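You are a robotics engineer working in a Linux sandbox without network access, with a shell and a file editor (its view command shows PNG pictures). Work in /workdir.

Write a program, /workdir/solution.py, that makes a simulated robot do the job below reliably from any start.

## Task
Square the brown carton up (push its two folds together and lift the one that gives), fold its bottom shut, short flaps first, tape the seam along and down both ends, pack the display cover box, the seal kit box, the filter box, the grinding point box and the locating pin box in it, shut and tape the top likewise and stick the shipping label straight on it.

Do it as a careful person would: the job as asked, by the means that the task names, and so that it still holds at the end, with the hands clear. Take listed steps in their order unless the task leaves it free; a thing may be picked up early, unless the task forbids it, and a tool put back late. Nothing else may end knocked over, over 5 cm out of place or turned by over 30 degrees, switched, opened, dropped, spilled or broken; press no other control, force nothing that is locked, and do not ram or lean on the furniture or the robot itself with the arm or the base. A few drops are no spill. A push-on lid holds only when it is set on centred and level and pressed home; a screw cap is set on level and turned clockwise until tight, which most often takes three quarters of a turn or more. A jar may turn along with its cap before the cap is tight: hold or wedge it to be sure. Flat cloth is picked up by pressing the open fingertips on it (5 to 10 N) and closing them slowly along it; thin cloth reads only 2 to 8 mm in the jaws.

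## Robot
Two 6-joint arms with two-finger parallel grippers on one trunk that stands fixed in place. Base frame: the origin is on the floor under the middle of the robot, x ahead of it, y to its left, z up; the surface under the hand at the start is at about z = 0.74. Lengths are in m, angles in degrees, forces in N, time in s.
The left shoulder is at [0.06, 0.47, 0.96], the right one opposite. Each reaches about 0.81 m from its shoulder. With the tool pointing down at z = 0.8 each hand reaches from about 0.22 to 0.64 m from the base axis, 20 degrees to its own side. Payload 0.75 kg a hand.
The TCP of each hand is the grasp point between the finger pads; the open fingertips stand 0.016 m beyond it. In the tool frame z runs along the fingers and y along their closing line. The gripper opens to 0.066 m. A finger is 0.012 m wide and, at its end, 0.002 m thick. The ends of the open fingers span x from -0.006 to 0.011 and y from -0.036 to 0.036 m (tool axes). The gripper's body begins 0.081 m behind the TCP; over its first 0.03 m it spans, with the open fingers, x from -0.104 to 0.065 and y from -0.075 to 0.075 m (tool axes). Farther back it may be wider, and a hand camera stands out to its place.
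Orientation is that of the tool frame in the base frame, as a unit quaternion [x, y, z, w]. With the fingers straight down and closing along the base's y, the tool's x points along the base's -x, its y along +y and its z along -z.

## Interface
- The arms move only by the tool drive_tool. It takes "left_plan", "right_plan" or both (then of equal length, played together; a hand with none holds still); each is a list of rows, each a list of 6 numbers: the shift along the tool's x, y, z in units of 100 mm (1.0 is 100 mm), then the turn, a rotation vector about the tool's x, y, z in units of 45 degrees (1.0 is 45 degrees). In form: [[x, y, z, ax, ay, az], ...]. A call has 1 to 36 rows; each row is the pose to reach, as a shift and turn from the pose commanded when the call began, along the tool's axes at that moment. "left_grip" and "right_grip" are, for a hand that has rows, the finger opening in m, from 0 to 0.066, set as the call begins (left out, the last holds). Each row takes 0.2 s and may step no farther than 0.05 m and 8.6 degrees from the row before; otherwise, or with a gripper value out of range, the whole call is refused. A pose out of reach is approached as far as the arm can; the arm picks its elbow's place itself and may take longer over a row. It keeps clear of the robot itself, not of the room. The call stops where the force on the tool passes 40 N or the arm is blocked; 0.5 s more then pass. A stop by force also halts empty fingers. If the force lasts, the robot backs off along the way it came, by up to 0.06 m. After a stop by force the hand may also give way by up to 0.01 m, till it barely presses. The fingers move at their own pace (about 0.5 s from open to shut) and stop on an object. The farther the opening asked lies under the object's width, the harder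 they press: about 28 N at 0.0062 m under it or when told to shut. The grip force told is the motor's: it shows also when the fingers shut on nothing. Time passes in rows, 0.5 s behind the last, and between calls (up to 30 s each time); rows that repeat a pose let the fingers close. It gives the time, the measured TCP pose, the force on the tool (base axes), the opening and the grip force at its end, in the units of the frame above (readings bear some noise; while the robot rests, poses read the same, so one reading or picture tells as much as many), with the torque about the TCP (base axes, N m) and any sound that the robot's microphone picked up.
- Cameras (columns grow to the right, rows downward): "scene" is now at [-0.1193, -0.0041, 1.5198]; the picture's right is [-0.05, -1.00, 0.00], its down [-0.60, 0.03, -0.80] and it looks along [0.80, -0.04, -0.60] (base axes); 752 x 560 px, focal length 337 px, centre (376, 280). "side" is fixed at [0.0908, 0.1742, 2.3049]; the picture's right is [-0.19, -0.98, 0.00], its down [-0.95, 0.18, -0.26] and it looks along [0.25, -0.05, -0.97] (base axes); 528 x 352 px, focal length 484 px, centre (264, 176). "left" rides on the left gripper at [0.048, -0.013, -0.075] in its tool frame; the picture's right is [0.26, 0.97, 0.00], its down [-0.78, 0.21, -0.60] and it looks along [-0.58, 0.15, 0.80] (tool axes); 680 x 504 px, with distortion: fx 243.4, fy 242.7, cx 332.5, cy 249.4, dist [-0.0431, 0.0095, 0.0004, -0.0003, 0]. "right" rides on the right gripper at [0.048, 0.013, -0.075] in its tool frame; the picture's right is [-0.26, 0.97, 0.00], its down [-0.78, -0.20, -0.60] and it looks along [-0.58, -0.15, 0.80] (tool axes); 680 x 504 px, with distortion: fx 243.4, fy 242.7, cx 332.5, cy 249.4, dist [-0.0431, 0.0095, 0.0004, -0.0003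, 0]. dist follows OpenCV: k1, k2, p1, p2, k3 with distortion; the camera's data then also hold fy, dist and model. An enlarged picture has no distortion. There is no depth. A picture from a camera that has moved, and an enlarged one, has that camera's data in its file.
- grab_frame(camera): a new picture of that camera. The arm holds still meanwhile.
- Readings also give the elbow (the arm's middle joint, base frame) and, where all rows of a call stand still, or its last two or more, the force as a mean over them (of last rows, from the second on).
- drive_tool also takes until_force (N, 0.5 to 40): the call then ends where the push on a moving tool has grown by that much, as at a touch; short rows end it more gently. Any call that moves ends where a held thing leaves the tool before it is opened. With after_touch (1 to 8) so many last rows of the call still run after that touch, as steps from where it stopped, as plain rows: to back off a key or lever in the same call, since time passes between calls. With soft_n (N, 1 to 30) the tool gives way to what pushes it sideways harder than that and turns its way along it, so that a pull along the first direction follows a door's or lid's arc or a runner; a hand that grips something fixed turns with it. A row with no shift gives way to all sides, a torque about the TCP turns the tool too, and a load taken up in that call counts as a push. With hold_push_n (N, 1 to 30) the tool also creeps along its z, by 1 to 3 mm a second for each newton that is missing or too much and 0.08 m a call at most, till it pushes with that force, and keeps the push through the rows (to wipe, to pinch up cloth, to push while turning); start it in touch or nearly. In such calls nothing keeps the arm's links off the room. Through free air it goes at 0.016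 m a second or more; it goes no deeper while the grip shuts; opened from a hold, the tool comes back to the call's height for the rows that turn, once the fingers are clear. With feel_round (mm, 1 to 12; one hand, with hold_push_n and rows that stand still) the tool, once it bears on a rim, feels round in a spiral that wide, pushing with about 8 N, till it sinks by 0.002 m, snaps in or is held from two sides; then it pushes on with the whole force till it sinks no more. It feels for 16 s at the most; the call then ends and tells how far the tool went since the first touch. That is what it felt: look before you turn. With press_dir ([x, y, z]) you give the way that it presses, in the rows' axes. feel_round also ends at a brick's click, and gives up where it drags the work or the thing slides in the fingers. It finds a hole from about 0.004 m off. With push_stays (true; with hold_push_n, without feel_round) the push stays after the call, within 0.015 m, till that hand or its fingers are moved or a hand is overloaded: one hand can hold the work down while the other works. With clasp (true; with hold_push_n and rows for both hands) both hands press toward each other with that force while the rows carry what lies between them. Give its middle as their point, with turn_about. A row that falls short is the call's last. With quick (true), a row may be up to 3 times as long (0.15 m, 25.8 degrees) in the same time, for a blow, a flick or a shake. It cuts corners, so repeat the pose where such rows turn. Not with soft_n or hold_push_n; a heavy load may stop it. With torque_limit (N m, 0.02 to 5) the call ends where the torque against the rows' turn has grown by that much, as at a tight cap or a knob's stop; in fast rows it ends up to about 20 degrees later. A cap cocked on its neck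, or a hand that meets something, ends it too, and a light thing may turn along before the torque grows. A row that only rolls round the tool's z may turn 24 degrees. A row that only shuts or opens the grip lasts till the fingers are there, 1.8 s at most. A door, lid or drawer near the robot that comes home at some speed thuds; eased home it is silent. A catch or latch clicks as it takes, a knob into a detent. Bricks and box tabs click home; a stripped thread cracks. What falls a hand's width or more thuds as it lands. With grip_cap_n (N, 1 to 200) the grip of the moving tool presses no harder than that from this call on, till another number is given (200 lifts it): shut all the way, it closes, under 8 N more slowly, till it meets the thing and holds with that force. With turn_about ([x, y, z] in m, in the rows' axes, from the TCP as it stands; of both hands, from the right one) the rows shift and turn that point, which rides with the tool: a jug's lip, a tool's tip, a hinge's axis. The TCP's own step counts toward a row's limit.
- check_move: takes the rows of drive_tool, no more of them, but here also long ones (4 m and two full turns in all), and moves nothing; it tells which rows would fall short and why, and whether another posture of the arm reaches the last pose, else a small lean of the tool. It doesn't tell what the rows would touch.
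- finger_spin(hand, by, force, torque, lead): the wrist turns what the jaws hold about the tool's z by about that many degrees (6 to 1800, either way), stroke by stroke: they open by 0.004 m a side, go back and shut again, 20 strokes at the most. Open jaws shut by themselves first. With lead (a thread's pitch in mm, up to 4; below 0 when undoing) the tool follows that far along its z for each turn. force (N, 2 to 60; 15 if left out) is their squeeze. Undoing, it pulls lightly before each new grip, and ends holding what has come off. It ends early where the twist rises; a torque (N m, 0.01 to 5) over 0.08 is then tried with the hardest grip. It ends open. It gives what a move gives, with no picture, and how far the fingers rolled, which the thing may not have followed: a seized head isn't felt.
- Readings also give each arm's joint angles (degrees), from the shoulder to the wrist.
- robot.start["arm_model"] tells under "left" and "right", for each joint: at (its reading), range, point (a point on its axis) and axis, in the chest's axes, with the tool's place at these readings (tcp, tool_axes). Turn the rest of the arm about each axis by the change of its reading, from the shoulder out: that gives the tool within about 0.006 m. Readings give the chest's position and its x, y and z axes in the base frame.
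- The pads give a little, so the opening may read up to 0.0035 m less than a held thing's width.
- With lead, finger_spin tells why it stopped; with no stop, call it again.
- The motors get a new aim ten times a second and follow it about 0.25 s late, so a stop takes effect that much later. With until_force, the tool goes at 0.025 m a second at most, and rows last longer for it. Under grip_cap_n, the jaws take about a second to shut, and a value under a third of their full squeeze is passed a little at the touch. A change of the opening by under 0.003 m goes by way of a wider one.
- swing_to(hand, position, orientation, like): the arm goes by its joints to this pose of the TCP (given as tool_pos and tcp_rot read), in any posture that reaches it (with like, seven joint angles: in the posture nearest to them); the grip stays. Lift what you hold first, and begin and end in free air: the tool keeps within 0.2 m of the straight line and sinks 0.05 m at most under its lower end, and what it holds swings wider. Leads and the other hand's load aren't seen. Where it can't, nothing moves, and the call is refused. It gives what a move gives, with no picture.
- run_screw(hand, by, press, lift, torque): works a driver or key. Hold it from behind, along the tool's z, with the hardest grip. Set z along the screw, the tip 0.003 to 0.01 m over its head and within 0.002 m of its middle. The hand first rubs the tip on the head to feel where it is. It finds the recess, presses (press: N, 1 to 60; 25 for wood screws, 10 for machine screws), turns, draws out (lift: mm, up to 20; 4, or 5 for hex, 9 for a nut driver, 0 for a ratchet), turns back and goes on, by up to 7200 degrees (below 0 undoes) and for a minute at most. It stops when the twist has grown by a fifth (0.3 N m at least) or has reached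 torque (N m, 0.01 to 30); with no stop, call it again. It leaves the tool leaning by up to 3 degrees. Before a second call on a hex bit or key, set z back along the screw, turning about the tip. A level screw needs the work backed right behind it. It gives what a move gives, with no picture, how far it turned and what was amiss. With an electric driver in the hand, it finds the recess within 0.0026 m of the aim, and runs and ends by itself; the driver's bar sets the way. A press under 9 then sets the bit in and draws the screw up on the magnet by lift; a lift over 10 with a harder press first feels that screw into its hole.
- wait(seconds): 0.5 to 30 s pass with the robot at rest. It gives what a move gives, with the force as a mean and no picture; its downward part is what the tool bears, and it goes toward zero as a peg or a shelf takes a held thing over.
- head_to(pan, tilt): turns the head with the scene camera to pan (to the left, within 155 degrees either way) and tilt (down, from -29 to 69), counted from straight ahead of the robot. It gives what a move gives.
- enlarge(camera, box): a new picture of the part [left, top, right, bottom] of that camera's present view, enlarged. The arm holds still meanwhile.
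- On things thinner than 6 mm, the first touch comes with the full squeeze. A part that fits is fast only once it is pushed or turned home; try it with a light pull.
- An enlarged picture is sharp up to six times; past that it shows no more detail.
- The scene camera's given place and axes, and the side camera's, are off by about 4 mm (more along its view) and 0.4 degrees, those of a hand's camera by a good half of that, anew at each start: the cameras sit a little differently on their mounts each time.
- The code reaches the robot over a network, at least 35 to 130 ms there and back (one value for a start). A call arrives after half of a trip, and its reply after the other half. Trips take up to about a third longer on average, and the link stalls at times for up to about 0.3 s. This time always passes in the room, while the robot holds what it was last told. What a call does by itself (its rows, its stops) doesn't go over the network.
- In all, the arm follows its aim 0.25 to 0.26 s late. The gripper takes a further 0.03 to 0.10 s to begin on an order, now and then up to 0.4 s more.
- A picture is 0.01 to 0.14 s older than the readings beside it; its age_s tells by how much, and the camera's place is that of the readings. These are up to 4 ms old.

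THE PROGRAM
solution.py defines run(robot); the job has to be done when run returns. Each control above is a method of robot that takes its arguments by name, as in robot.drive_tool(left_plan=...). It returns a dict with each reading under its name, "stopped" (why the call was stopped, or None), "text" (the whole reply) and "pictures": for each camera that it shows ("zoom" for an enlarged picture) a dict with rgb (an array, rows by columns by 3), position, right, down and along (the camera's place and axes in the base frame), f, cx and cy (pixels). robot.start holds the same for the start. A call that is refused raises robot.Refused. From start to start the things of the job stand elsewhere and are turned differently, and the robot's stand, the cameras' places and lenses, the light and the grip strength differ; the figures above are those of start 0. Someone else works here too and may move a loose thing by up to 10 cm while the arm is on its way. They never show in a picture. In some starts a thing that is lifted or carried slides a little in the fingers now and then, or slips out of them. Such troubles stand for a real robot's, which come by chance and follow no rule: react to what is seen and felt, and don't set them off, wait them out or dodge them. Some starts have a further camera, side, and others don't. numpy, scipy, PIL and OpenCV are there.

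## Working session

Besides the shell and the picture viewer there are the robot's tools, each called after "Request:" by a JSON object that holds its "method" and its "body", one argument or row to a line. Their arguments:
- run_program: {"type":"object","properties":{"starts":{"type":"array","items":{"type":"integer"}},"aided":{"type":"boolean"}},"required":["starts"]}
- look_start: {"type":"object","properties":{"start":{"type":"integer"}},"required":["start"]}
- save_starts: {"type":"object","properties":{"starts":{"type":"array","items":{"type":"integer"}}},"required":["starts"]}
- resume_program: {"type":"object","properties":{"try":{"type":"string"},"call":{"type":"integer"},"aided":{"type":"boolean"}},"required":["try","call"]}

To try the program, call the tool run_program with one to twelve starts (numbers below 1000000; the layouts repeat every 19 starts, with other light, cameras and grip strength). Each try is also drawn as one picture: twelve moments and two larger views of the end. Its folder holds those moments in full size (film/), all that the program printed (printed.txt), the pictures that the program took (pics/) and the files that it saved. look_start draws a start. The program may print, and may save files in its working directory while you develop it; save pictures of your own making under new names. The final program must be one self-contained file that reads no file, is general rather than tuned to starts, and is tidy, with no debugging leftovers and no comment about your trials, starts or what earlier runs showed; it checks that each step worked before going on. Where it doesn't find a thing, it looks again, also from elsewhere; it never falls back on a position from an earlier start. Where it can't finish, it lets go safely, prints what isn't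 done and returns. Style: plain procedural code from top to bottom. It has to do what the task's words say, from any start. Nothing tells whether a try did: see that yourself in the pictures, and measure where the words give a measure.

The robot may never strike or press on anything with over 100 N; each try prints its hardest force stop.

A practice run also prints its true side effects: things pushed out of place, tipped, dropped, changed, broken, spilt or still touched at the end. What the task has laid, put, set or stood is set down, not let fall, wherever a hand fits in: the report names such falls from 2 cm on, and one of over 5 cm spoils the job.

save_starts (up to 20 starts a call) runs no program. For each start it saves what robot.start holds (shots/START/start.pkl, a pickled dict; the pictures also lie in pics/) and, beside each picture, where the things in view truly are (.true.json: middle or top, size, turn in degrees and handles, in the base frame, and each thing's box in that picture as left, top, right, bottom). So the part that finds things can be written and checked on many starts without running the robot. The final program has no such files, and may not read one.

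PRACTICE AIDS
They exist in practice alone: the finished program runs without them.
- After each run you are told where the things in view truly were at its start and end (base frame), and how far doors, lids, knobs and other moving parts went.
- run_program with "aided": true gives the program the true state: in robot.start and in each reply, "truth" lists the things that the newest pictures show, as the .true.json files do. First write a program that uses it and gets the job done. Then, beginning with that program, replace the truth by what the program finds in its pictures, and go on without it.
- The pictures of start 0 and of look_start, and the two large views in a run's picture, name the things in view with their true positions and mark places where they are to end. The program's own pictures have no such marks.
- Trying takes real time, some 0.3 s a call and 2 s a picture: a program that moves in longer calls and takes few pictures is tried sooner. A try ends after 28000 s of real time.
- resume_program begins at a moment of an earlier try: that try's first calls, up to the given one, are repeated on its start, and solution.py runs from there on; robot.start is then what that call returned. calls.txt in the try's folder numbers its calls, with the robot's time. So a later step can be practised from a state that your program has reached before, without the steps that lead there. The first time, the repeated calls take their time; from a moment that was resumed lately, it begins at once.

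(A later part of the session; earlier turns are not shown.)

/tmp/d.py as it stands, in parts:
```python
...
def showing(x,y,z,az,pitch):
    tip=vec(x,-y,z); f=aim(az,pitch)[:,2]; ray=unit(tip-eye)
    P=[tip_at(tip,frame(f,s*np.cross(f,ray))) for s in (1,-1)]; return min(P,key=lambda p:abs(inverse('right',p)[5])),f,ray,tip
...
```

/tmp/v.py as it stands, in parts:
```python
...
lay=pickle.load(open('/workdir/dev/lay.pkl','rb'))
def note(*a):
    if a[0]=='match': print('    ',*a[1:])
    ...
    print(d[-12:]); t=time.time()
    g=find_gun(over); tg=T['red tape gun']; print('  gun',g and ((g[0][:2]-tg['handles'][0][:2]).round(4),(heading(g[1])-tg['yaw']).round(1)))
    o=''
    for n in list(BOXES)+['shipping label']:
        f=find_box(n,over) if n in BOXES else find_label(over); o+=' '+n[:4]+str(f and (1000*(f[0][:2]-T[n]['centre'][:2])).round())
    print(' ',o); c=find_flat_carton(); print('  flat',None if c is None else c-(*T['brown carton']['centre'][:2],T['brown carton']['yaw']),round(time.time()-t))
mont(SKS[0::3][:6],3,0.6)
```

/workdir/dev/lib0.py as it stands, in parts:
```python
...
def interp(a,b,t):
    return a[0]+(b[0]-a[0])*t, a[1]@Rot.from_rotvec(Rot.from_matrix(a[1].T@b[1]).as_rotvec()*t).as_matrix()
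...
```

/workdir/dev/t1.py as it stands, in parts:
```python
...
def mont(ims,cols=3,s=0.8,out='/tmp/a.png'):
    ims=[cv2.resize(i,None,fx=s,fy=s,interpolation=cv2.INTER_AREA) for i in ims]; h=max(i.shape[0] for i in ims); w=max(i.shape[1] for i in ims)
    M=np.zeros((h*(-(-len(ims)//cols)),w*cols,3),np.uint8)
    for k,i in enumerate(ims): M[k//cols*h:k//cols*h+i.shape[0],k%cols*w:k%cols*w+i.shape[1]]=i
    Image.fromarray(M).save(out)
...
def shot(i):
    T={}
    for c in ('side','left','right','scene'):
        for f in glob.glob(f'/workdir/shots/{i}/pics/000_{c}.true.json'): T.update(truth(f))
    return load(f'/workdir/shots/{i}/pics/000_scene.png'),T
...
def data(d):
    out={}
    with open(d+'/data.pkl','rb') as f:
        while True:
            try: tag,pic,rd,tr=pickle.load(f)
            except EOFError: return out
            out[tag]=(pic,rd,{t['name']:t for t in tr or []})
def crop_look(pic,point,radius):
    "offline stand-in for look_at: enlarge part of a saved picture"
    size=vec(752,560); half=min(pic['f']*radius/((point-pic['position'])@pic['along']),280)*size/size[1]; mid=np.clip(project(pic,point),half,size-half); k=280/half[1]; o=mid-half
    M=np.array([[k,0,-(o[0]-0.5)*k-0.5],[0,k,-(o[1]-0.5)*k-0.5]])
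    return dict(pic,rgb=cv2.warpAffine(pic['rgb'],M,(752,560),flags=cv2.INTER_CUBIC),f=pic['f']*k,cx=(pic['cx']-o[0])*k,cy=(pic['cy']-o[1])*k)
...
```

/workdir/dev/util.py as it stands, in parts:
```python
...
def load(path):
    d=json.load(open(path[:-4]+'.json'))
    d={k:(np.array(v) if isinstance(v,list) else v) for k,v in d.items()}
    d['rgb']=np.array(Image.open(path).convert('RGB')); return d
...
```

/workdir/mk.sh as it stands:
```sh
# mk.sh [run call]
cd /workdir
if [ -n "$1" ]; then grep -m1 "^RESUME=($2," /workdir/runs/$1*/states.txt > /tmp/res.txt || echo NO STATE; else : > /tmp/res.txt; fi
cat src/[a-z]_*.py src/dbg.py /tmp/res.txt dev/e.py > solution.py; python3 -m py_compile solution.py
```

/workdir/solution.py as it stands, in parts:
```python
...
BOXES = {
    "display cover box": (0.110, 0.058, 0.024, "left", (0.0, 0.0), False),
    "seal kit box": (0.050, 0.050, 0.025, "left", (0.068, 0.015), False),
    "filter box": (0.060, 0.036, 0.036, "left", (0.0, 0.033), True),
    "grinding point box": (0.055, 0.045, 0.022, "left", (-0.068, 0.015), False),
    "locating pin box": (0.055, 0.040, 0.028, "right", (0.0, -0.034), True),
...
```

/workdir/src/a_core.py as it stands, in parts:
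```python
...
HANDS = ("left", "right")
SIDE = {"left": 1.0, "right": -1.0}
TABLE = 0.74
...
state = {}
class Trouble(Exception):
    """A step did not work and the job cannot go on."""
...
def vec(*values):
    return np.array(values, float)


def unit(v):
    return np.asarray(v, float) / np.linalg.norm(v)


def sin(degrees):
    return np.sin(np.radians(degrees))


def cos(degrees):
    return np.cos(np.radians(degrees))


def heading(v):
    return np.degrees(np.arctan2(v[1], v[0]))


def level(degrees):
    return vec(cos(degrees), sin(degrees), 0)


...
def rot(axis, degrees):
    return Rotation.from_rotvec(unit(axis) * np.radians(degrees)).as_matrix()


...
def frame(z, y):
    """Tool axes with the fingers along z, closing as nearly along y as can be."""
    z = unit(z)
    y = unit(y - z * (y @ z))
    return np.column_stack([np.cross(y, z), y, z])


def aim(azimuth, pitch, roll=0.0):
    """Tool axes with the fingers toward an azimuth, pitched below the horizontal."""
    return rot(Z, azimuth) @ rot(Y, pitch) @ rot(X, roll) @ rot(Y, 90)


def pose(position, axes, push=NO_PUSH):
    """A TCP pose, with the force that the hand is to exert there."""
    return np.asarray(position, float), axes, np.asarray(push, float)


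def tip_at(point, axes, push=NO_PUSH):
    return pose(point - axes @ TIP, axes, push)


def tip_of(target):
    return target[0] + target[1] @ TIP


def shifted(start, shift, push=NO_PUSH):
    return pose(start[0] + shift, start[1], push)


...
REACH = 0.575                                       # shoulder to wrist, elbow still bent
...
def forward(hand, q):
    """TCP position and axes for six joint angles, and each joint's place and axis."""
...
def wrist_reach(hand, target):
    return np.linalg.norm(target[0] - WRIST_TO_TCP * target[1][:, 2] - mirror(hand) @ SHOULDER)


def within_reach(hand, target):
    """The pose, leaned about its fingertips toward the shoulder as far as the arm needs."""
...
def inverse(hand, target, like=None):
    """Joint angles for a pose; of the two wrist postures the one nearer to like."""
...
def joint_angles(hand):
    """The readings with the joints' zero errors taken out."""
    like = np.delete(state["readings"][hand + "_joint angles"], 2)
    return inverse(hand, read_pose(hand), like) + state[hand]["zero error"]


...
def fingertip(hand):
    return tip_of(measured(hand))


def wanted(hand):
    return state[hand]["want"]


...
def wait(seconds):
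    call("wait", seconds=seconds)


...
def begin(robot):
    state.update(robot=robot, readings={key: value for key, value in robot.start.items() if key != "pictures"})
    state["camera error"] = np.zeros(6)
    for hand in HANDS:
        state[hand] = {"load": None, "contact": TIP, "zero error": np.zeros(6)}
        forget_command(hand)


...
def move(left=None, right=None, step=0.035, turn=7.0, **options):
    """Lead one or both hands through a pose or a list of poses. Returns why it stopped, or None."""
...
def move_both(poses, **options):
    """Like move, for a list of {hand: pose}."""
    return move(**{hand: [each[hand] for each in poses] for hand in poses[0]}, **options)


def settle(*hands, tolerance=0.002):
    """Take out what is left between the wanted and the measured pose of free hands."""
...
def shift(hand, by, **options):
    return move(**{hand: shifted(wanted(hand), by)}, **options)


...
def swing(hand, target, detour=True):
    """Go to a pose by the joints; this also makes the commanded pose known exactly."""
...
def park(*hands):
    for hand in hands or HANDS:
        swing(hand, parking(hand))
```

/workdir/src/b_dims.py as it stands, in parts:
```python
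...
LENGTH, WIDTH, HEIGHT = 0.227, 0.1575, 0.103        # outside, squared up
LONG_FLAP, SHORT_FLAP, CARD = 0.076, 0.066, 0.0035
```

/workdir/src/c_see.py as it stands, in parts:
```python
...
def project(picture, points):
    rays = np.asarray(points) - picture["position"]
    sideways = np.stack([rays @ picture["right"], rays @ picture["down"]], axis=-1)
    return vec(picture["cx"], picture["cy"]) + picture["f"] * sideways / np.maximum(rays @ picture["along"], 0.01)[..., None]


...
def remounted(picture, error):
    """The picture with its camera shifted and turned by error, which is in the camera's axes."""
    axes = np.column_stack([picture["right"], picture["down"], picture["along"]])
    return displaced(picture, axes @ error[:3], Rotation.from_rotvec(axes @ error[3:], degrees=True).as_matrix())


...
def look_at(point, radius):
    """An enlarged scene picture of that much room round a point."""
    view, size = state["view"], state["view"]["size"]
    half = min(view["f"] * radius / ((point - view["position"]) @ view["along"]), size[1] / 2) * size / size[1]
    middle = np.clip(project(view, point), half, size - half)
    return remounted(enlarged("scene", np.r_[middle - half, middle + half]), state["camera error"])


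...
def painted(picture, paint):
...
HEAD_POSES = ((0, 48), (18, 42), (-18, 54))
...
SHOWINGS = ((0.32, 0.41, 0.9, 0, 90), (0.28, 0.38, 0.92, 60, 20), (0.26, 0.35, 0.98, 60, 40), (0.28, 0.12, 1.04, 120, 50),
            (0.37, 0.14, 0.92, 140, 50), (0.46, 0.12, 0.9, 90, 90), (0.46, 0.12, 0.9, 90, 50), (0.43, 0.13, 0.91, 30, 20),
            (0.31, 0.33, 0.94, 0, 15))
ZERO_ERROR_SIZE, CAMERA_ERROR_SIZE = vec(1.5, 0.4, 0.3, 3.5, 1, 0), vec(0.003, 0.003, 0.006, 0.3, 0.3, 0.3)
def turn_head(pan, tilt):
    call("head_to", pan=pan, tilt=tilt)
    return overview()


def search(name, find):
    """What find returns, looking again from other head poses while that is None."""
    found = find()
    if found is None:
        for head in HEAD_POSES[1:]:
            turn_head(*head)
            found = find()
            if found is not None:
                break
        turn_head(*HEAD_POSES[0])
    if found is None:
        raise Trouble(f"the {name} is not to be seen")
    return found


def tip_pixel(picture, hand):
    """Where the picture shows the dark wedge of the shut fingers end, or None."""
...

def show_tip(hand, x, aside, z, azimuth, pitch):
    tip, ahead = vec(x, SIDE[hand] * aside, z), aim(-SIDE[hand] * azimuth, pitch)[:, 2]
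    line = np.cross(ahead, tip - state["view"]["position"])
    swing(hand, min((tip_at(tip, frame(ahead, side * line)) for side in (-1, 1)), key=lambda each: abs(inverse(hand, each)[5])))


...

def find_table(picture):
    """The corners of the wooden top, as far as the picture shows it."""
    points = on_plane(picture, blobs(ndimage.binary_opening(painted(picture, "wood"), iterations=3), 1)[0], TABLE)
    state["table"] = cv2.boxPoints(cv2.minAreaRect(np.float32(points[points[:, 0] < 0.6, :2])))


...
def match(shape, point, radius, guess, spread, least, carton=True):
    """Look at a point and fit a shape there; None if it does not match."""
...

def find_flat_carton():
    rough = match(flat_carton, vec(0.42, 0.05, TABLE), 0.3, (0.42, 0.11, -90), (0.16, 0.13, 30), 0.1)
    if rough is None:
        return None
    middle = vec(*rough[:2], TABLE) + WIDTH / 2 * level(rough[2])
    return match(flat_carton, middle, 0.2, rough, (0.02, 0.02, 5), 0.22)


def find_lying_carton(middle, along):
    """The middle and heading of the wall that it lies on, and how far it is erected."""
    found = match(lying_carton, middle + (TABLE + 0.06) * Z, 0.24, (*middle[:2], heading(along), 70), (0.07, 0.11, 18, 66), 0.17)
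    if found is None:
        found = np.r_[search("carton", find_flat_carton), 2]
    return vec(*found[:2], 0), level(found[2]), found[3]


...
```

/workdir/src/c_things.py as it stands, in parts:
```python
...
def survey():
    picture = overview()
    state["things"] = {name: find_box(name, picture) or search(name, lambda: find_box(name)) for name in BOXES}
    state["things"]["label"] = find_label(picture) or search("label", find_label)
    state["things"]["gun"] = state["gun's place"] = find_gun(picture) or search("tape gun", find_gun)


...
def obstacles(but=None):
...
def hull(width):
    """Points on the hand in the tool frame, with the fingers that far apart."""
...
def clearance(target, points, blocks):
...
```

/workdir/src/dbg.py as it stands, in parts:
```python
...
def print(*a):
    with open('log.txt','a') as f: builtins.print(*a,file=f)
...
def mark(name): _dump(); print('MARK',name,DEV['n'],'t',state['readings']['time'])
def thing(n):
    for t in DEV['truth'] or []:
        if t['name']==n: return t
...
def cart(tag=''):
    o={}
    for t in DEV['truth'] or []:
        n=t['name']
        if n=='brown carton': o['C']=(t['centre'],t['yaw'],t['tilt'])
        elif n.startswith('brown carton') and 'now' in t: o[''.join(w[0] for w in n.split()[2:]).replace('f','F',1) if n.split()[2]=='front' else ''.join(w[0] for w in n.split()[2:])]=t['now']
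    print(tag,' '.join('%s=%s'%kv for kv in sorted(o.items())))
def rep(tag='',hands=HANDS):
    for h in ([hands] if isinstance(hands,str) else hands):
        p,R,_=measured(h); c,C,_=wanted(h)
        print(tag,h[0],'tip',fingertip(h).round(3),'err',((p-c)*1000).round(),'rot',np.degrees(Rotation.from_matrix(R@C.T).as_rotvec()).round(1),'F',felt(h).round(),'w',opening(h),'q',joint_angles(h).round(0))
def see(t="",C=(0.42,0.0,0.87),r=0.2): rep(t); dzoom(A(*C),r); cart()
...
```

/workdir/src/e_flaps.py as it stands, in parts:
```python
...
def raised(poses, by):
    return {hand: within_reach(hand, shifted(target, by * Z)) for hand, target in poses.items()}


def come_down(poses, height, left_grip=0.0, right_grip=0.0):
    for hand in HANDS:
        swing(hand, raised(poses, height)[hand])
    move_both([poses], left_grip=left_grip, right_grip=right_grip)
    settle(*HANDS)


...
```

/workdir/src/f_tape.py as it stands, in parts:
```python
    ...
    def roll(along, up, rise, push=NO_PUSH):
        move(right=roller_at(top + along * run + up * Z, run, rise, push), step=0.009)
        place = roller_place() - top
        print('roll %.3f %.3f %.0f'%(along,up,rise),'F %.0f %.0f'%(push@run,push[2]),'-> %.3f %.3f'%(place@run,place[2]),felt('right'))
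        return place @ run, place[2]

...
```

```bash
cd /workdir && python3 - <<'E'
s=open('src/c_see.py').read()
a=s.index('def show_tip('); b=s.index('def find_table(')
s=s[:a]+'''def showing(hand, tip, azimuth, pitch):
    """A pose in which the scene camera sees both fingers side by side."""
    ahead = aim(-SIDE[hand] * azimuth, pitch)[:, 2]
    line = np.cross(ahead, tip - state["view"]["position"])
    return min((tip_at(tip, frame(ahead, side * line)) for side in (-1, 1)), key=lambda each: abs(inverse(hand, each)[5]))


def sight_tips():
    """For each hand that is seen: its joint readings, the picture, the error taken out of that, and the tip's pixel."""
    wait(0.5)
    pictures = {hand: look_at(fingertip(hand), 0.08) for hand in HANDS}
    sights = [(hand, joint_angles(hand) - state[hand]["zero error"], picture, state["camera error"], tip_pixel(picture, hand))
              for hand, picture in pictures.items()]
    return [sight for sight in sights if sight[-1] is not None]


def calibrate(sights, touches):
    """Find the joints' zero errors and the scene camera's mounting error."""
    def errors(row):
        return dict(zip(HANDS, row[:12].reshape(2, 6) * ZERO_ERROR_SIZE)), row[12:] * CAMERA_ERROR_SIZE

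    def misses(row):
        zeros, camera = errors(row)
        for hand, q, picture, taken_out, pixel in sights:
            tip = tip_of(forward(hand, q + zeros[hand]))
            yield (project(remounted(picture, camera - taken_out), tip) - pixel) * np.linalg.norm(tip - picture["position"]) / picture["f"]
        for hand, q in touches:
            yield vec(2 * (tip_of(forward(hand, q + zeros[hand]))[2] - TABLE), 0)

    def residuals(row, scale):
        return np.r_[np.ravel([miss / 0.0012 / np.sqrt(1 + np.linalg.norm(miss) / scale) for miss in misses(row)]), row]

    row = optimize.least_squares(residuals, np.zeros(18), args=(0.003,), max_nfev=12).x
    sights = [sight for sight, miss in zip(sights, misses(row)) if np.linalg.norm(miss) < 0.006]
    if min(sum(sight[0] == hand for sight in sights) for hand in HANDS) < 4:
        raise Trouble("the fingertips are not to be seen")
    row = optimize.least_squares(residuals, row, args=(0.02,), max_nfev=8).x
    zeros, state["camera error"] = errors(row)
    note('calib', len(sights), zeros, state["camera error"], np.round(1000 * np.linalg.norm(list(misses(row)), axis=1), 1))
    for hand in HANDS:
        state[hand].update(want=pose(*forward(hand, state[hand]["goal"] + zeros[hand] - state[hand]["zero error"])[:2]),
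                           goal=state[hand]["goal"] + zeros[hand] - state[hand]["zero error"])
        state[hand]["zero error"] = zeros[hand]


def get_ready():
    """Show the fingertips to the camera, in the air and touching the table on both sides of the flat carton."""
    park()
    find_table(turn_head(*HEAD_POSES[0]))
    middle, along = search("carton", find_flat_carton)
    move(left=wanted("left"), right=wanted("right"), left_grip=0, right_grip=0)
    sights = []
    for x, aside, z, azimuth, pitch in SHOWINGS:
        for hand in HANDS:
            swing(hand, showing(hand, vec(x, SIDE[hand] * aside, z), azimuth, pitch))
        sights += sight_tips()
    calibrate(sights, [])
    down = {hand: within_reach(hand, showing(hand, middle + ahead * along + TABLE * Z, 0, 90))
            for hand, ahead in zip(HANDS, (-0.138, 0.29))}
    for hand in HANDS:
        swing(hand, shifted(down[hand], 0.09 * Z))
    move_both([{hand: shifted(down[hand], 0.015 * Z) for hand in HANDS}])
    move_both([{hand: shifted(down[hand], -0.004 * Z, -2 * Z) for hand in HANDS}], step=0.006)
    sights += sight_tips()
    touches = [(hand, joint_angles(hand) - state[hand]["zero error"]) for hand in HANDS]; rep('touch')
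    move_both([{hand: shifted(down[hand], 0.12 * Z) for hand in HANDS}])
    calibrate(sights, touches)
    park()


'''+s[b:]
s=s.replace('''    return match(flat_carton, middle, 0.2, rough, (0.02, 0.02, 5), 0.22)
''','''    found = match(flat_carton, middle, 0.2, rough, (0.02, 0.02, 5), 0.22)
    return None if found is None else (vec(*found[:2], 0), level(found[2]))
''').replace('''    if found is None:
        found = np.r_[search("carton", find_flat_carton), 2]
    return vec''','''    if found is None:
        return *search("carton", find_flat_carton), 2
    return vec''')
open('src/c_see.py','w').write(s)
E
sed -i "s/tg=T\['red tape gun'\]; print('  gun',g and/tg=T.get('red tape gun'); print('  gun',g and tg and/; s/None if c is None else c-(/None if c is None else vec(*c[0][:2],heading(c[1]))-(/; s/str(f and (1000/str(f and n in T and (1000/" /tmp/v.py; timeout 500 python3 /tmp/v.py 2>&1 | cut -c1-170 | tail -60; python3 - <<'E'
import pickle
l=pickle.load(open('/workdir/dev/lay.pkl','rb')); print(type(l), l[0].keys() if isinstance(l[0],dict) else l[0])
E
```

```text
   disp[6. 3.] seal[5. 4.] filt[7. 4.] grin[5. 5.] loca[ 8. -5.] ship[8. 4.]
     [  0.4856   0.1007 -81.8908] 0.261
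     [  0.4853   0.0977 -82.0416] 0.248
  flat [ 0.0083 -0.0003 -0.0416] 2
s/051_start1
     [-0.0035  0.0008  0.      0.      0.      1.5137] 0.466
  gun None
   dispNone sealNone filt[ 2. -5.] grin[ 0. -3.] loca[-4.  3.] ship[-2. -5.]
     [  0.4897   0.1704 -86.7647] 0.262
     [  0.4918   0.1646 -87.1758] 0.225
  flat [ 0.0028 -0.0024 -0.1758] 2
/051_start13
     [-0.0028  0.0014  0.      0.      0.      4.4199] 0.478
  gun (array([ 0.0045, -0.001 ]), np.float64(-0.1))
   disp[4. 1.] seal[5. 1.] filt[5. 2.] grin[ 5. -0.] locaNone ship[6. 0.]
     [  0.4707   0.1243 -90.4003] 0.234
     [  0.47     0.1213 -90.3124] 0.241
  flat [ 0.005  -0.0037 -0.3124] 2
/051_start16
     [-0.0038  0.0005  0.      0.      0.      3.6486] 0.364
  gun (array([0.004 , 0.0026]), np.float64(0.6))
   dispNone seal[ 6. 12.] filt[6. 9.] grin[ 4. 11.] locaNone ship[7. 8.]
     [  0.54     0.0832 -91.018 ] 0.194
     [  0.5401   0.0832 -90.9689] 0.161
  flat None 2
s/051_start2
     [-0.0034  0.0014  0.      0.      0.      4.6582] 0.488
  gun (array([ 0.0142, -0.0025]), np.float64(-0.3))
   disp[14. -1.] sealNone filt[17. -1.] grin[15. -1.] loca[10. -9.] ship[17. -2.]
     [  0.4001   0.1189 -89.5139] 0.233
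     [  0.4017   0.1206 -90.1143] 0.233
  flat [-0.0633 -0.0044 -0.1143] 2
s/051_start3
     [-0.0039  0.0011  0.      0.      0.      1.847 ] 0.437
  gun None
   disp[18. -1.] seal[16. -4.] filt[19. -4.] grin[18. -1.] loca[ 10. -12.] shipNone
     [  0.4773   0.0765 -81.8968] 0.256
     [  0.4762   0.0774 -81.9317] 0.245
  flat [ 0.0142 -0.0056 -0.9317] 2
s/051_start5
     [-0.0033  0.0009  0.      0.      0.      2.1174] 0.468
  gun (array([-0.0036,  0.002 ]), np.float64(0.2))
   dispNone seal[-8. -5.] filt[-8. -4.] grin[-9. -6.] locaNone ship[-12.  -4.]
     [  0.5722   0.1021 -83.893 ] 0.163
     [  0.5715   0.0973 -83.258 ] 0.132
  flat None 2
s/051_start9
     [-0.0024  0.0013  0.      0.      0.      3.8781] 0.405
  gun (array([-0.0051,  0.0094]), np.float64(-0.1))
   dispNone seal[-2.  1.] filt[-3.  2.] grin[-2.  1.] locaNone ship[-4.  0.]
     [  0.5421  -0.02   -89.4249] 0.148
     [  0.541   -0.0198 -89.1166] 0.114
  flat None 2
s/053_start9
     [-0.0026  0.0012  0.      0.      0.      4.0531] 0.4
  gun (array([-0.0052,  0.0091]), np.float64(0.1))
   dispNone seal[-2.  1.] filt[-3.  2.] grin[-2.  1.] loca[-8.  6.] ship[-4.  0.]
     [  0.365    0.1312 -90.1839] 0.219
     [  0.3643   0.1266 -90.4147] 0.225
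  flat [-0.0007  0.0016 -0.4147] 2
<class 'dict'> ({'name': 'brown carton', 'centre': [0.477, 0.098, 0.742], 'size': [0.22, 0.101, 0.004], 'yaw': -82.0, 'tilt': 0, 'foot_top_z': [0.74, 0.743]}, {'brown carton': {'name': 'brown carton', 'centre': [0.477, 0.098, 0.742], 'size': [0.22, 0.101, 0.004], 'yaw': -82.0, 'tilt': 0, 'foot_top_z': [0.74, 0.743]}, 'display cover box': {'name': 'display cover box', 'centre': [0.477, 0.328, 0.752], 'size': [0.11, 0.058, 0.024], 'yaw': 59.0, 'tilt': 0, 'foot_top_z': [0.74, 0.764], 'box': [221, 356, 268, 393]}, 'brown carton inside': {'name': 'brown carton inside', 'top': [0.433, 0.092, 0.818], 'size': [0.208, 0.138], 'yaw': -82.0}, 'seal kit box': {'name': 'seal kit box', 'centre': [0.451, 0.477, 0.752], 'size': [0.05, 0.05, 0.025], 'yaw': -38.0, 'tilt': 0, 'foot_top_z': [0.74, 0.765], 'box': [170, 370, 201, 398]}, 'filter box': {'name': 'filter box', 'centre': [0.571, 0.459, 0.758], 'size': [0.06, 0.036, 0.036], 'yaw': 168.0, 'tilt': 0, 'foot_top_z': [0.74, 0.776], 'box': [194, 336, 220, 360]}, 'grinding point box': {'name': 'grinding point box', 'centre': [0.515, 0.562, 0.751], 'size': [0.045, 0.055, 0.022], 'yaw': -122.0, 'tilt': 0, 'foot_top_z': [0.74, 0.762], 'box': [148, 354, 179, 379]}, 'locating pin box': {'name': 'locating pin box', 'centre': [0.475, -0.473, 0.754], 'size': [0.04, 0.055, 0.028], 'yaw': -141.0, 'tilt': 0, 'foot_top_z': [0.74, 0.768], 'box': [520, 350, 545, 375]}, 'shipping label': {'name': 'shipping label', 'centre': [0.674, 0.413, 0.815], 'size': [0.076, 0.114, 0.0], 'yaw': -101.0, 'tilt': 0, 'foot_top_z': [0.814, 0.816], 'box': [216, 296, 249, 323]}, 'brown carton left bottom flap': {'name': 'brown carton left bottom flap', 'centre': [0.388, 0.121, 0.748], 'handles': [[0.362, 0.093, 0.749]], 'moves': 'turns',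 'axis': [0.14, -0.99, 0.03], 'pivot': [0.426, 0.126, 0.748], 'now': 0.0, 'shut_open': [90.0, 0.0], 'box': [289, 382, 348, 419]}, 'brown carton left wall': {'name': 'brown carton left wall', 'centre': [0.472, 0.133, 0.748], 'moves': 'turns', 'axis': [-0.99, -0.14, 0.0], 'pivot': [0.483, 0.058, 0.749], 'now': 2.0, 'shut_open': [90.0, 0.0], 'box': [288, 355, 345, 393]}, 'brown carton left top flap': {'name': 'brown carton left top flap', 'centre': [0.557, 0.144, 0.748], 'handles': [[0.586, 0.148, 0.748]], 'moves': 'turns', 'axis': [-0.14, 0.99, -0.03], 'pivot': [0.519, 0.139, 0.748], 'now': 0.0, 'shut_open': [90.0, 0.0], 'box': [290, 336, 341, 364]}, 'brown carton front bottom flap': {'name': 'brown carton front bottom flap', 'centre': [0.389, 0.086, 0.742], 'handles': [[0.355, 0.117, 0.742]], 'moves': 'turns', 'axis': [-0.14, 0.99, 0.0], 'pivot': [0.427, 0.091, 0.742], 'now': 0.0, 'shut_open': [90.0, 0.0], 'box': [289, 385, 376, 422]}, 'label feeder': {'name': 'label feeder', 'centre': [0.7, 0.407, 0.777], 'size': [0.12, 0.118, 0.075], 'yaw': -101.0, 'tilt': 0, 'foot_top_z': [0.74, 0.815], 'box': [214, 291, 263, 333]}, 'brown carton front top flap': {'name': 'brown carton front top flap', 'centre': [0.565, 0.11, 0.742], 'handles': [[0.595, 0.114, 0.742]], 'moves': 'turns', 'axis': [0.14, -0.99, 0.0], 'pivot': [0.527, 0.105, 0.742], 'now': 0.0, 'shut_open': [90.0, 0.0], 'box': [338, 337, 343, 354]}, 'red tape gun': {'name': 'red tape gun', 'centre': [0.593, -0.31, 0.769], 'size': [0.307, 0.125, 0.058], 'yaw': 3.0, 'tilt': 0, 'foot_top_z': [0.74, 0.798], 'handles': [[0.501, -0.332, 0.769]], 'box': [440, 291, 493, 374]}})
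```

```bash
cd /workdir && cat > /tmp/v2.py <<'E'
exec(open('/workdir/dev/t1.py').read())
ims=[]
for n in ('16','2','5','9'):
    d=glob.glob('/workdir/runs/051_start'+n)[0]; D=data(d); ims.append(crop_look(D['over'][0],vec(0.42,0.05,TABLE),0.3)['rgb'])
for n in ('5','11'):
    ims.append(cv2.imread(sorted(glob.glob('/workdir/runs/054_start%s/s0*.jpg'%n))[0])[:,:,::-1])
mont(ims,3,0.6)
E
python3 /tmp/v2.py; grep -h "^match" runs/054_*/log.txt | head -20; ls runs/ | tail -12
```

```text
match [  0.58     0.1003 -87.7528] 0.159
match [  0.5943   0.0998 -90.3455] 0.195
match [  0.58     0.1012 -88.3346] 0.168
match [  0.5929   0.1057 -90.3402] 0.201
match [  0.58     0.1001 -87.668 ] 0.152
match [  0.5958   0.1033 -90.4507] 0.198
match [  0.3955   0.1225 -90.2448] 0.241
match [  0.3945   0.1225 -89.9344] 0.238
match [  0.4082  -0.0509 -93.1432   4.0006] 0.178
match [  0.4084  -0.0078 -92.5463   4.    ] 0.15
match [  0.3166   0.1027 -89.7174] 0.287
match [  0.3164   0.0997 -89.8212] 0.27
match [  0.3155   0.0859 -89.7271   4.0024] 0.159
match [  0.3167   0.1035 -89.7662] 0.286
match [  0.3167   0.0999 -89.9079] 0.269
match [  0.3155   0.0857 -89.7258   4.    ] 0.161
match [  0.3164   0.1022 -89.543 ] 0.286
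match [  0.3167   0.0996 -89.9044] 0.272
match [  0.4019   0.0774 -81.9796] 0.251
match [  0.4014   0.0775 -81.9176] 0.253
052_start3
052_start5
053_start2
053_start3
053_start5
053_start9
054_start11
054_start2
054_start5
054_start9
055_start5
056_start5
```

View /tmp/a.png

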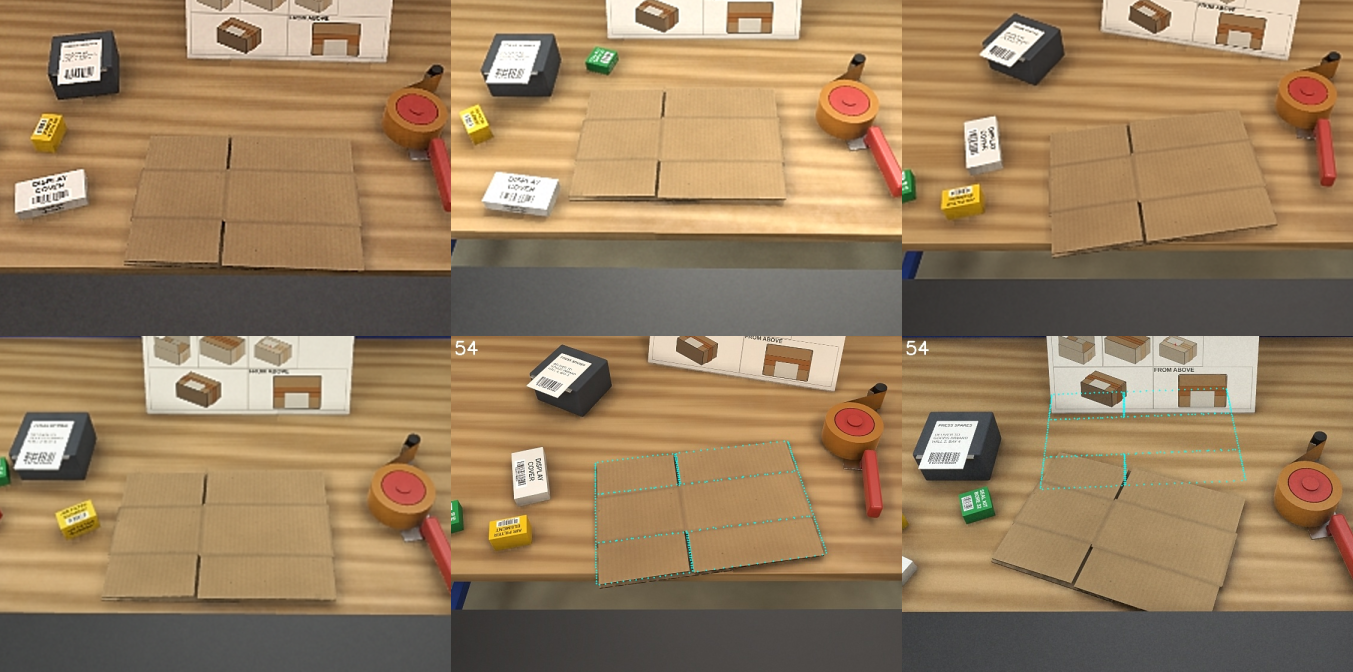

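```bash
cd /workdir && python3 - <<'E'
s=open('src/c_see.py').read()
a=s.index('def find_flat_carton('); b=s.index('def find_lying_carton(')
s=s[:a]+'''def find_slots(picture):
    """The flat carton's place and heading, roughly, from the two dark slots between its flaps."""
    grid = np.stack([*np.mgrid[0.1:0.8:0.002, -0.2:0.35:0.002], np.full((350, 275), TABLE + 0.008)], axis=-1)
    light = np.log(np.float32(picture["rgb"][..., 0]) + 20)
    dark = np.minimum(cv2.morphologyEx(light, cv2.MORPH_BLACKHAT, np.ones((1, 11))), 0.5) * ~painted(picture, "white")
    dark = cv2.remap(cv2.GaussianBlur(dark, (0, 0), 1.5), np.float32(project(picture, grid) - 0.5), None, cv2.INTER_LINEAR)
    found = []
    for yaw in range(-124, -55, 2):
        def seen(spots):
            steps = np.round(np.outer(spots, level(yaw + 90)[:2]) / 0.002).astype(int)
            return np.mean([np.roll(dark, -step, axis=(0, 1)) for step in steps], axis=0)
        slot, between = np.linspace(0.055, 0.115, 9), np.linspace(-0.04, 0.04, 9)
        merit = np.minimum(seen(slot), seen(-slot)) - 0.7 * seen(between)
        found.append((merit.max(), *(grid.reshape(-1, 3)[merit.argmax()] - 0.041 * level(yaw))[:2], yaw))
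    note('slots', np.round(max(found), 3))
    return max(found)[1:]


def find_flat_carton():
    rough = find_slots(look_at(vec(0.42, 0.05, TABLE), 0.3))
    middle = vec(*rough[:2], TABLE) + WIDTH / 2 * level(rough[2])
    found = match(flat_carton, middle, 0.2, rough, (0.012, 0.008, 3), 0.15)
    return None if found is None else (vec(*found[:2], 0), level(found[2]))


'''+s[b:]
open('src/c_see.py','w').write(s)
E
cat > /tmp/v.py <<'E'
exec(open('/workdir/dev/t1.py').read())
lay=pickle.load(open('/workdir/dev/lay.pkl','rb'))
def note(*a): print(*a[1:],end=' ')
P=[(data(d)['over'][0],int(d.split('start')[1])) for d in sorted(glob.glob('/workdir/runs/051_*'))]+[(shot(i)[0],i) for i in range(19)]
for over,i in P:
    def look_at(point,radius): return crop_look(over,point,radius)
    t=time.time(); print(i,end=' '); T=lay[i%19][0]; c=find_flat_carton(); print('err',None if c is None else (vec(*c[0][:2]*1000,heading(c[1]))-(*np.array(T['centre'][:2])*1000,T['yaw'])).round(),round(time.time()-t,1))
E
python3 /tmp/v.py
```

```text
0 [  0.376   0.484   0.101 -82.   ] [  0.4842   0.1007 -81.5623] 0.248 err [7. 3. 0.] 0.3
1 [  0.328   0.491   0.167 -88.   ] [  0.4893   0.1706 -86.4982] 0.24 err [0. 3. 1.] 0.3
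13 [  0.371   0.47    0.123 -90.   ] [  0.4703   0.1237 -90.5132] 0.213 err [ 5. -1. -1.] 0.3
16 [  0.382   0.363   0.089 -92.   ] [  0.3609   0.0882 -92.4997] 0.254 err [ 3.  5. -0.] 0.3
2 [  0.355   0.478   0.121 -90.   ] [  0.4796   0.1205 -90.3162] 0.226 err [15. -4. -0.] 0.3
3 [  0.366   0.478   0.079 -82.   ] [  0.4767   0.0765 -82.0239] 0.235 err [15. -7. -1.] 0.3
5 [  0.35    0.394   0.077 -82.   ] [  0.3896   0.0774 -81.0342] 0.216 err [-5.  0.  1.] 0.3
9 [  0.387   0.36    0.129 -90.   ] [  0.3654   0.132  -90.3932] 0.201 err [ 0.  7. -0.] 0.3
0 [  0.343   0.486   0.101 -82.   ] [  0.4833   0.0999 -81.6195] 0.227 err [6. 2. 0.] 0.3
1 [  0.212   0.556   0.069 -96.   ] [  0.5457   0.0664 -97.0239] 0.027 err None 0.3
2 [  0.346   0.478   0.123 -90.   ] [  0.4807   0.1208 -90.718 ] 0.211 err [16. -4. -1.] 0.3
3 [  0.352   0.474   0.077 -82.   ] [  0.4759   0.0772 -81.8907] 0.212 err [14. -6. -1.] 0.3
4 [  0.362   0.438   0.112 -76.   ] [  0.4369   0.1107 -76.0846] 0.228 err [ 7.  3. -0.] 0.3
5 [  0.346   0.392   0.077 -82.   ] [  0.3904   0.0777 -81.2406] 0.209 err [-5.  1.  1.] 0.3
6 [  0.338   0.462   0.135 -90.   ] [  0.4646   0.1358 -89.7547] 0.184 err [-0. 11.  0.] 0.3
7 [  0.234   0.381   0.114 -78.   ] [  0.3733   0.1117 -76.0908] 0.183 err [ 2.  3. -0.] 0.3
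8 [  0.364   0.327   0.075 -94.   ] [  0.3217   0.078  -92.4795] 0.14 err None 0.3
9 [  0.386   0.36    0.129 -90.   ] [  0.362    0.1318 -89.6846] 0.194 err [-3.  7.  0.] 0.3
10 [  0.286   0.45    0.093 -98.   ] [  0.4516   0.0947 -96.669 ] 0.164 err [-0.  2.  0.] 0.3
11 [   0.184    0.424    0.127 -110.   ] [   0.412     0.1293 -112.8281] 0.044 err None 0.3
12 [  0.35    0.47    0.123 -90.   ] [  0.4725   0.1244 -89.364 ] 0.208 err [ 8. -1.  1.] 0.3
13 [  0.377   0.472   0.123 -90.   ] [  0.4709   0.1214 -90.0938] 0.203 err [ 6. -4. -0.] 0.3
14 [  0.178   0.566   0.081 -90.   ] [  0.554    0.0805 -92.7232] 0.027 err None 0.3
15 [  0.347   0.453   0.08  -80.   ] [  0.4541   0.0783 -81.113 ] 0.204 err [ 8. -1. -0.] 0.3
16 [  0.382   0.363   0.087 -92.   ] [  0.3624   0.0874 -92.6321] 0.247 err [ 4.  4. -1.] 0.3
17 [  0.302   0.433   0.111 -88.   ] [  0.4357   0.1099 -86.9703] 0.239 err [-1. -2.  0.] 0.3
18 [  0.155   0.58    0.087 -84.   ] [  0.5728   0.0861 -83.5929] 0.024 err None 0.3
```

```bash
cd /workdir && cat > src/d_square.py <<'E'


# ---------------------------------------------------------------- squaring up

FORK = 0.03                             # the right hand's opening round the fold that gives
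HINGE_HEIGHT = 0.0087                   # of that fold in the flat carton


def at_folds(middle, along, erected, stance, force=0.0, gap=0.0, rise=0.0):
    """The left fingertips behind the fold that stays down and the right ones at the fold that rises."""
    away, wall = np.cross(Z, along), cos(erected) * along + sin(erected) * Z
    aside, leans = stance
    middle = middle + aside * away + TABLE * Z
    low = middle - (LENGTH / 2 + gap) * along + np.interp(erected, (30, 60), (0.001, 0.003)) * Z
    corner = middle + (LENGTH / 2 - CARD) * along + (CARD + rise) * Z + 0.15 * wall
    axes = rot(away, np.interp(erected, (15, 82), (20, 45))) @ frame(-Z, -along)
    if erected < 40:
        fork = corner + FORK / 2 * axes[:, 1]
    else:
        faces = np.array([Z, np.cross(away, wall), away])
        fork = corner + np.linalg.solve(faces, (CARD - FORK / 2 * faces[0] @ axes[:, 1], CARD + FORK / 2 * faces[1] @ axes[:, 1], 0))
    push = force * (unit(low - corner) if erected < 85 else -wall)
    left = rot(along, leans[0]) @ rot(away, -np.interp(erected, (22, 65), (29, 35))) @ frame(-Z, -along)
    return {"left": tip_at(low, left, -push - 2 * Z * (force > 0)),
            "right": tip_at(fork + gap * wall, rot(along, leans[1] * np.interp(erected, (30, 82), (1, 0))) @ axes, push)}


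def choose_stance(middle, along):
    """Where along the folds to push and how to lean each hand, so that both keep clear of other things."""
    def cost(hand, aside, lean):
        target = at_folds(middle, along, 2, (aside, (lean, lean)), gap=0.012)[hand]
        room = clearance(target, hull(FORK * (hand == "right")), blocks)
        return (abs(lean) / 10 + 50 * abs(aside) + 1000 * max(0.02 - room, 0) + max(28 - inverse(hand, target)[4], 0) / 2
                + 200 * max(wrist_reach(hand, target) - REACH, 0))

    blocks, stances = obstacles(), []
    for aside in (0, -0.015, 0.015, -0.03, 0.03):
        best = [min((cost(hand, aside, lean), lean) for lean in range(-30, 31, 5)) for hand in HANDS]
        stances.append((best[0][0] + best[1][0], (aside, (best[0][1], best[1][1]))))
    note('stance', min(stances))
    return min(stances)[1]


def crack_open(middle, along, stance, rise):
    """Push the flat carton's folds together and lift the right one. It gives only if pushed right at its hinge."""
    def span():
        return np.linalg.norm(fingertip("left") - fingertip("right"))

    apart = at_folds(middle, along, 2, stance, gap=0.012)
    come_down(raised(apart, 0.012), 0.1, right_grip=FORK)
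    move(left=shifted(apart["left"], -0.002 * Z, -Z), right=shifted(apart["right"], -(HINGE_HEIGHT + 0.002) * Z, -Z), step=0.006)
    rise += fingertip("right")[2] - (tip_of(apart["right"])[2] - HINGE_HEIGHT); rep('table'); note('rise', rise)
    move(right=at_folds(middle, along, 2, stance, gap=0.006, rise=rise)["right"], step=0.006)
    settle("right", tolerance=0.0005); rep('hinge')
    move_both([at_folds(middle, along, 2, stance, force, rise=rise) for force in (0, 8)], step=0.005)
    flat = span(); rep('pinch')
    for angle, force in ((14, 9), (15, 14), (17, 17), (26, 15), (36, 12)):
        move_both([at_folds(middle, along, angle, stance, force)], step=0.012); note(angle, round(1000 * (flat - span())))
    if span() < flat - 0.012:
        return True
    move_both([at_folds(middle, along, 4, stance, 5), apart, raised(apart, 0.1)], step=0.015)
    return False


def erect(middle, along, erected, stance):
    """Raise the right fold further and bend the carton past square, so that it springs back to square."""
    end = middle + np.clip(middle[1] + 0.02, 0, 0.14) * along

    def at(angle, force):
        return at_folds(middle + np.interp(angle, (erected, max(82, erected + 1)), (0, 1)) * (end - middle), along, angle, stance, force)

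    for angle in (45, 55, 65, 75, 82):
        if angle > erected:
            move_both([at(angle, np.interp(angle, (45, 65), (8, 6)))], step=0.015); rep(angle)
    move(right=at(max(erected, 85), 8)["right"], step=0.015)
    move(left=[shifted(wanted("left"), 0.03 * Z - 0.02 * along), shifted(wanted("left"), 0.2 * Z - 0.08 * along)]); see('left off')
    for angles in ((95, 105, 115), (125, 133)):
        move(right=[at(angle, 8)["right"] for angle in angles], step=0.02); see(angles)
    wait(12)
    move(right=[at(angle, force)["right"] for angle, force in ((120, 6), (105, 5), (88, 4))], step=0.02)
    shift("right", 0.06 * (Z + along))
    return end


def square_up():
    for rise in (0, 0.0015, -0.0015, 0.003, 0, -0.003):
        middle, along = search("carton", find_flat_carton)
        stance = choose_stance(middle, along)
        if crack_open(middle, along, stance, rise):
            break
        park()
    else:
        raise Trouble("the carton does not open")
    see('open')
    middle = erect(middle, along, 36, stance)
    park()
    middle, along, erected = find_lying_carton(middle, along); cart()
    state["carton"] = middle, along
E
cat > dev/e.py <<'E'
def run(robot):
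    begin(robot); get_ready(); mark('ready'); survey(); mark('surveyed')
    for n,(p,a) in state['things'].items():
        look_at(p+TABLE*Z,0.2); t=thing({'gun':'red tape gun','label':'shipping label'}.get(n,n))
        if t: print('ERR',n,(1000*(p[:2]-(t['handles'][0] if n=='gun' else t['centre'])[:2])).round(1))
    square_up(); mark('squared')
E
cat > /tmp/c.py <<'E'
exec(open('/workdir/dev/t1.py').read())
lay=pickle.load(open('/workdir/dev/lay.pkl','rb'))
def note(*a): print(*a,end=' ')
for i in range(19):
    T=lay[i][1]; c=lay[i][0]; th={}
    for n in BOXES:
        if n in T: th[n]=(vec(*T[n]['centre'][:2],0),level(T[n]['yaw']+90*(T[n]['size'][0]<T[n]['size'][1])))
    if 'shipping label' in T: th['label']=(vec(*T['shipping label']['centre'][:2],0),level(T['shipping label']['yaw']+90))
    if 'red tape gun' in T: th['gun']=(vec(*T['red tape gun']['handles'][0][:2],0),level(T['red tape gun']['yaw']))
    state['things']=th; m,a=vec(*c['centre'][:2],0),level(c['yaw']); t=time.time(); print(i,len(th),end=' '); s=choose_stance(m,a)
    p=at_folds(m,a,2,s,gap=0.012); print([round(1000*clearance(p[h],hull(0.03*(h=='right')),obstacles())) for h in HANDS],'q6',[round(inverse(h,p[h])[4]) for h in HANDS],round(time.time()-t,2))
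E
python3 /tmp/c.py | sed 's/np.float64//g'
```

```text
0 7 stance ((2.1699347666078506), (0.015, (0, 0))) [20, 20] q6 [36, 58] 0.06
1 6 stance ((8.596527453678046), (0.03, (0, 0))) [14, 28] q6 [46, 61] 0.05
2 6 stance ((3.9742218842620503), (-0.015, (10, 0))) [19, 28] q6 [28, 42] 0.05
3 6 stance ((0.4544288607389868), (0, (0, 0))) [20, 28] q6 [31, 53] 0.05
4 7 stance ((5.5585652915189545), (-0.015, (-5, 0))) [16, 23] q6 [29, 53] 0.06
5 6 stance ((4.265182322942911), (0, (-10, 0))) [17, 28] q6 [37, 42] 0.05
6 6 stance ((3.9742218842620503), (-0.015, (10, 0))) [19, 28] q6 [28, 42] 0.05
7 6 stance ((2.8870913206906046), (0, (-5, 0))) [19, 28] q6 [26, 47] 0.05
8 6 stance ((0.9544288607389868), (0, (0, -5))) [20, 27] q6 [28, 29] 0.05
9 6 stance ((9.261056951520779), (-0.03, (30, 0))) [17, 28] q6 [34, 28] 0.05
10 6 stance ((3.627274973747522), (0, (15, 0))) [18, 28] q6 [28, 34] 0.05
11 6 stance ((25.763398121411058), (-0.03, (30, -15))) [2, 25] q6 [32, 30] 0.05
12 6 stance ((6.776369335540958), (0.03, (15, 0))) [18, 28] q6 [27, 49] 0.05
13 6 stance ((3.9742218842620503), (-0.015, (10, 0))) [19, 28] q6 [28, 42] 0.05
14 6 stance ((5.159428586471526), (-0.015, (10, 0))) [17, 28] q6 [28, 42] 0.05
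15 6 stance ((0.4544288607389868), (0, (0, 0))) [20, 28] q6 [30, 51] 0.05
16 6 stance ((0.7419336775897305), (0, (0, 0))) [20, 28] q6 [31, 27] 0.05
17 6 stance ((3.454428860738987), (-0.03, (0, 0))) [20, 28] q6 [32, 39] 0.05
18 6 stance ((3.454428860738987), (-0.03, (0, 0))) [20, 28] q6 [41, 35] 0.05
```

```bash
cd /workdir && ./mk.sh
```

```text
(no output)
```

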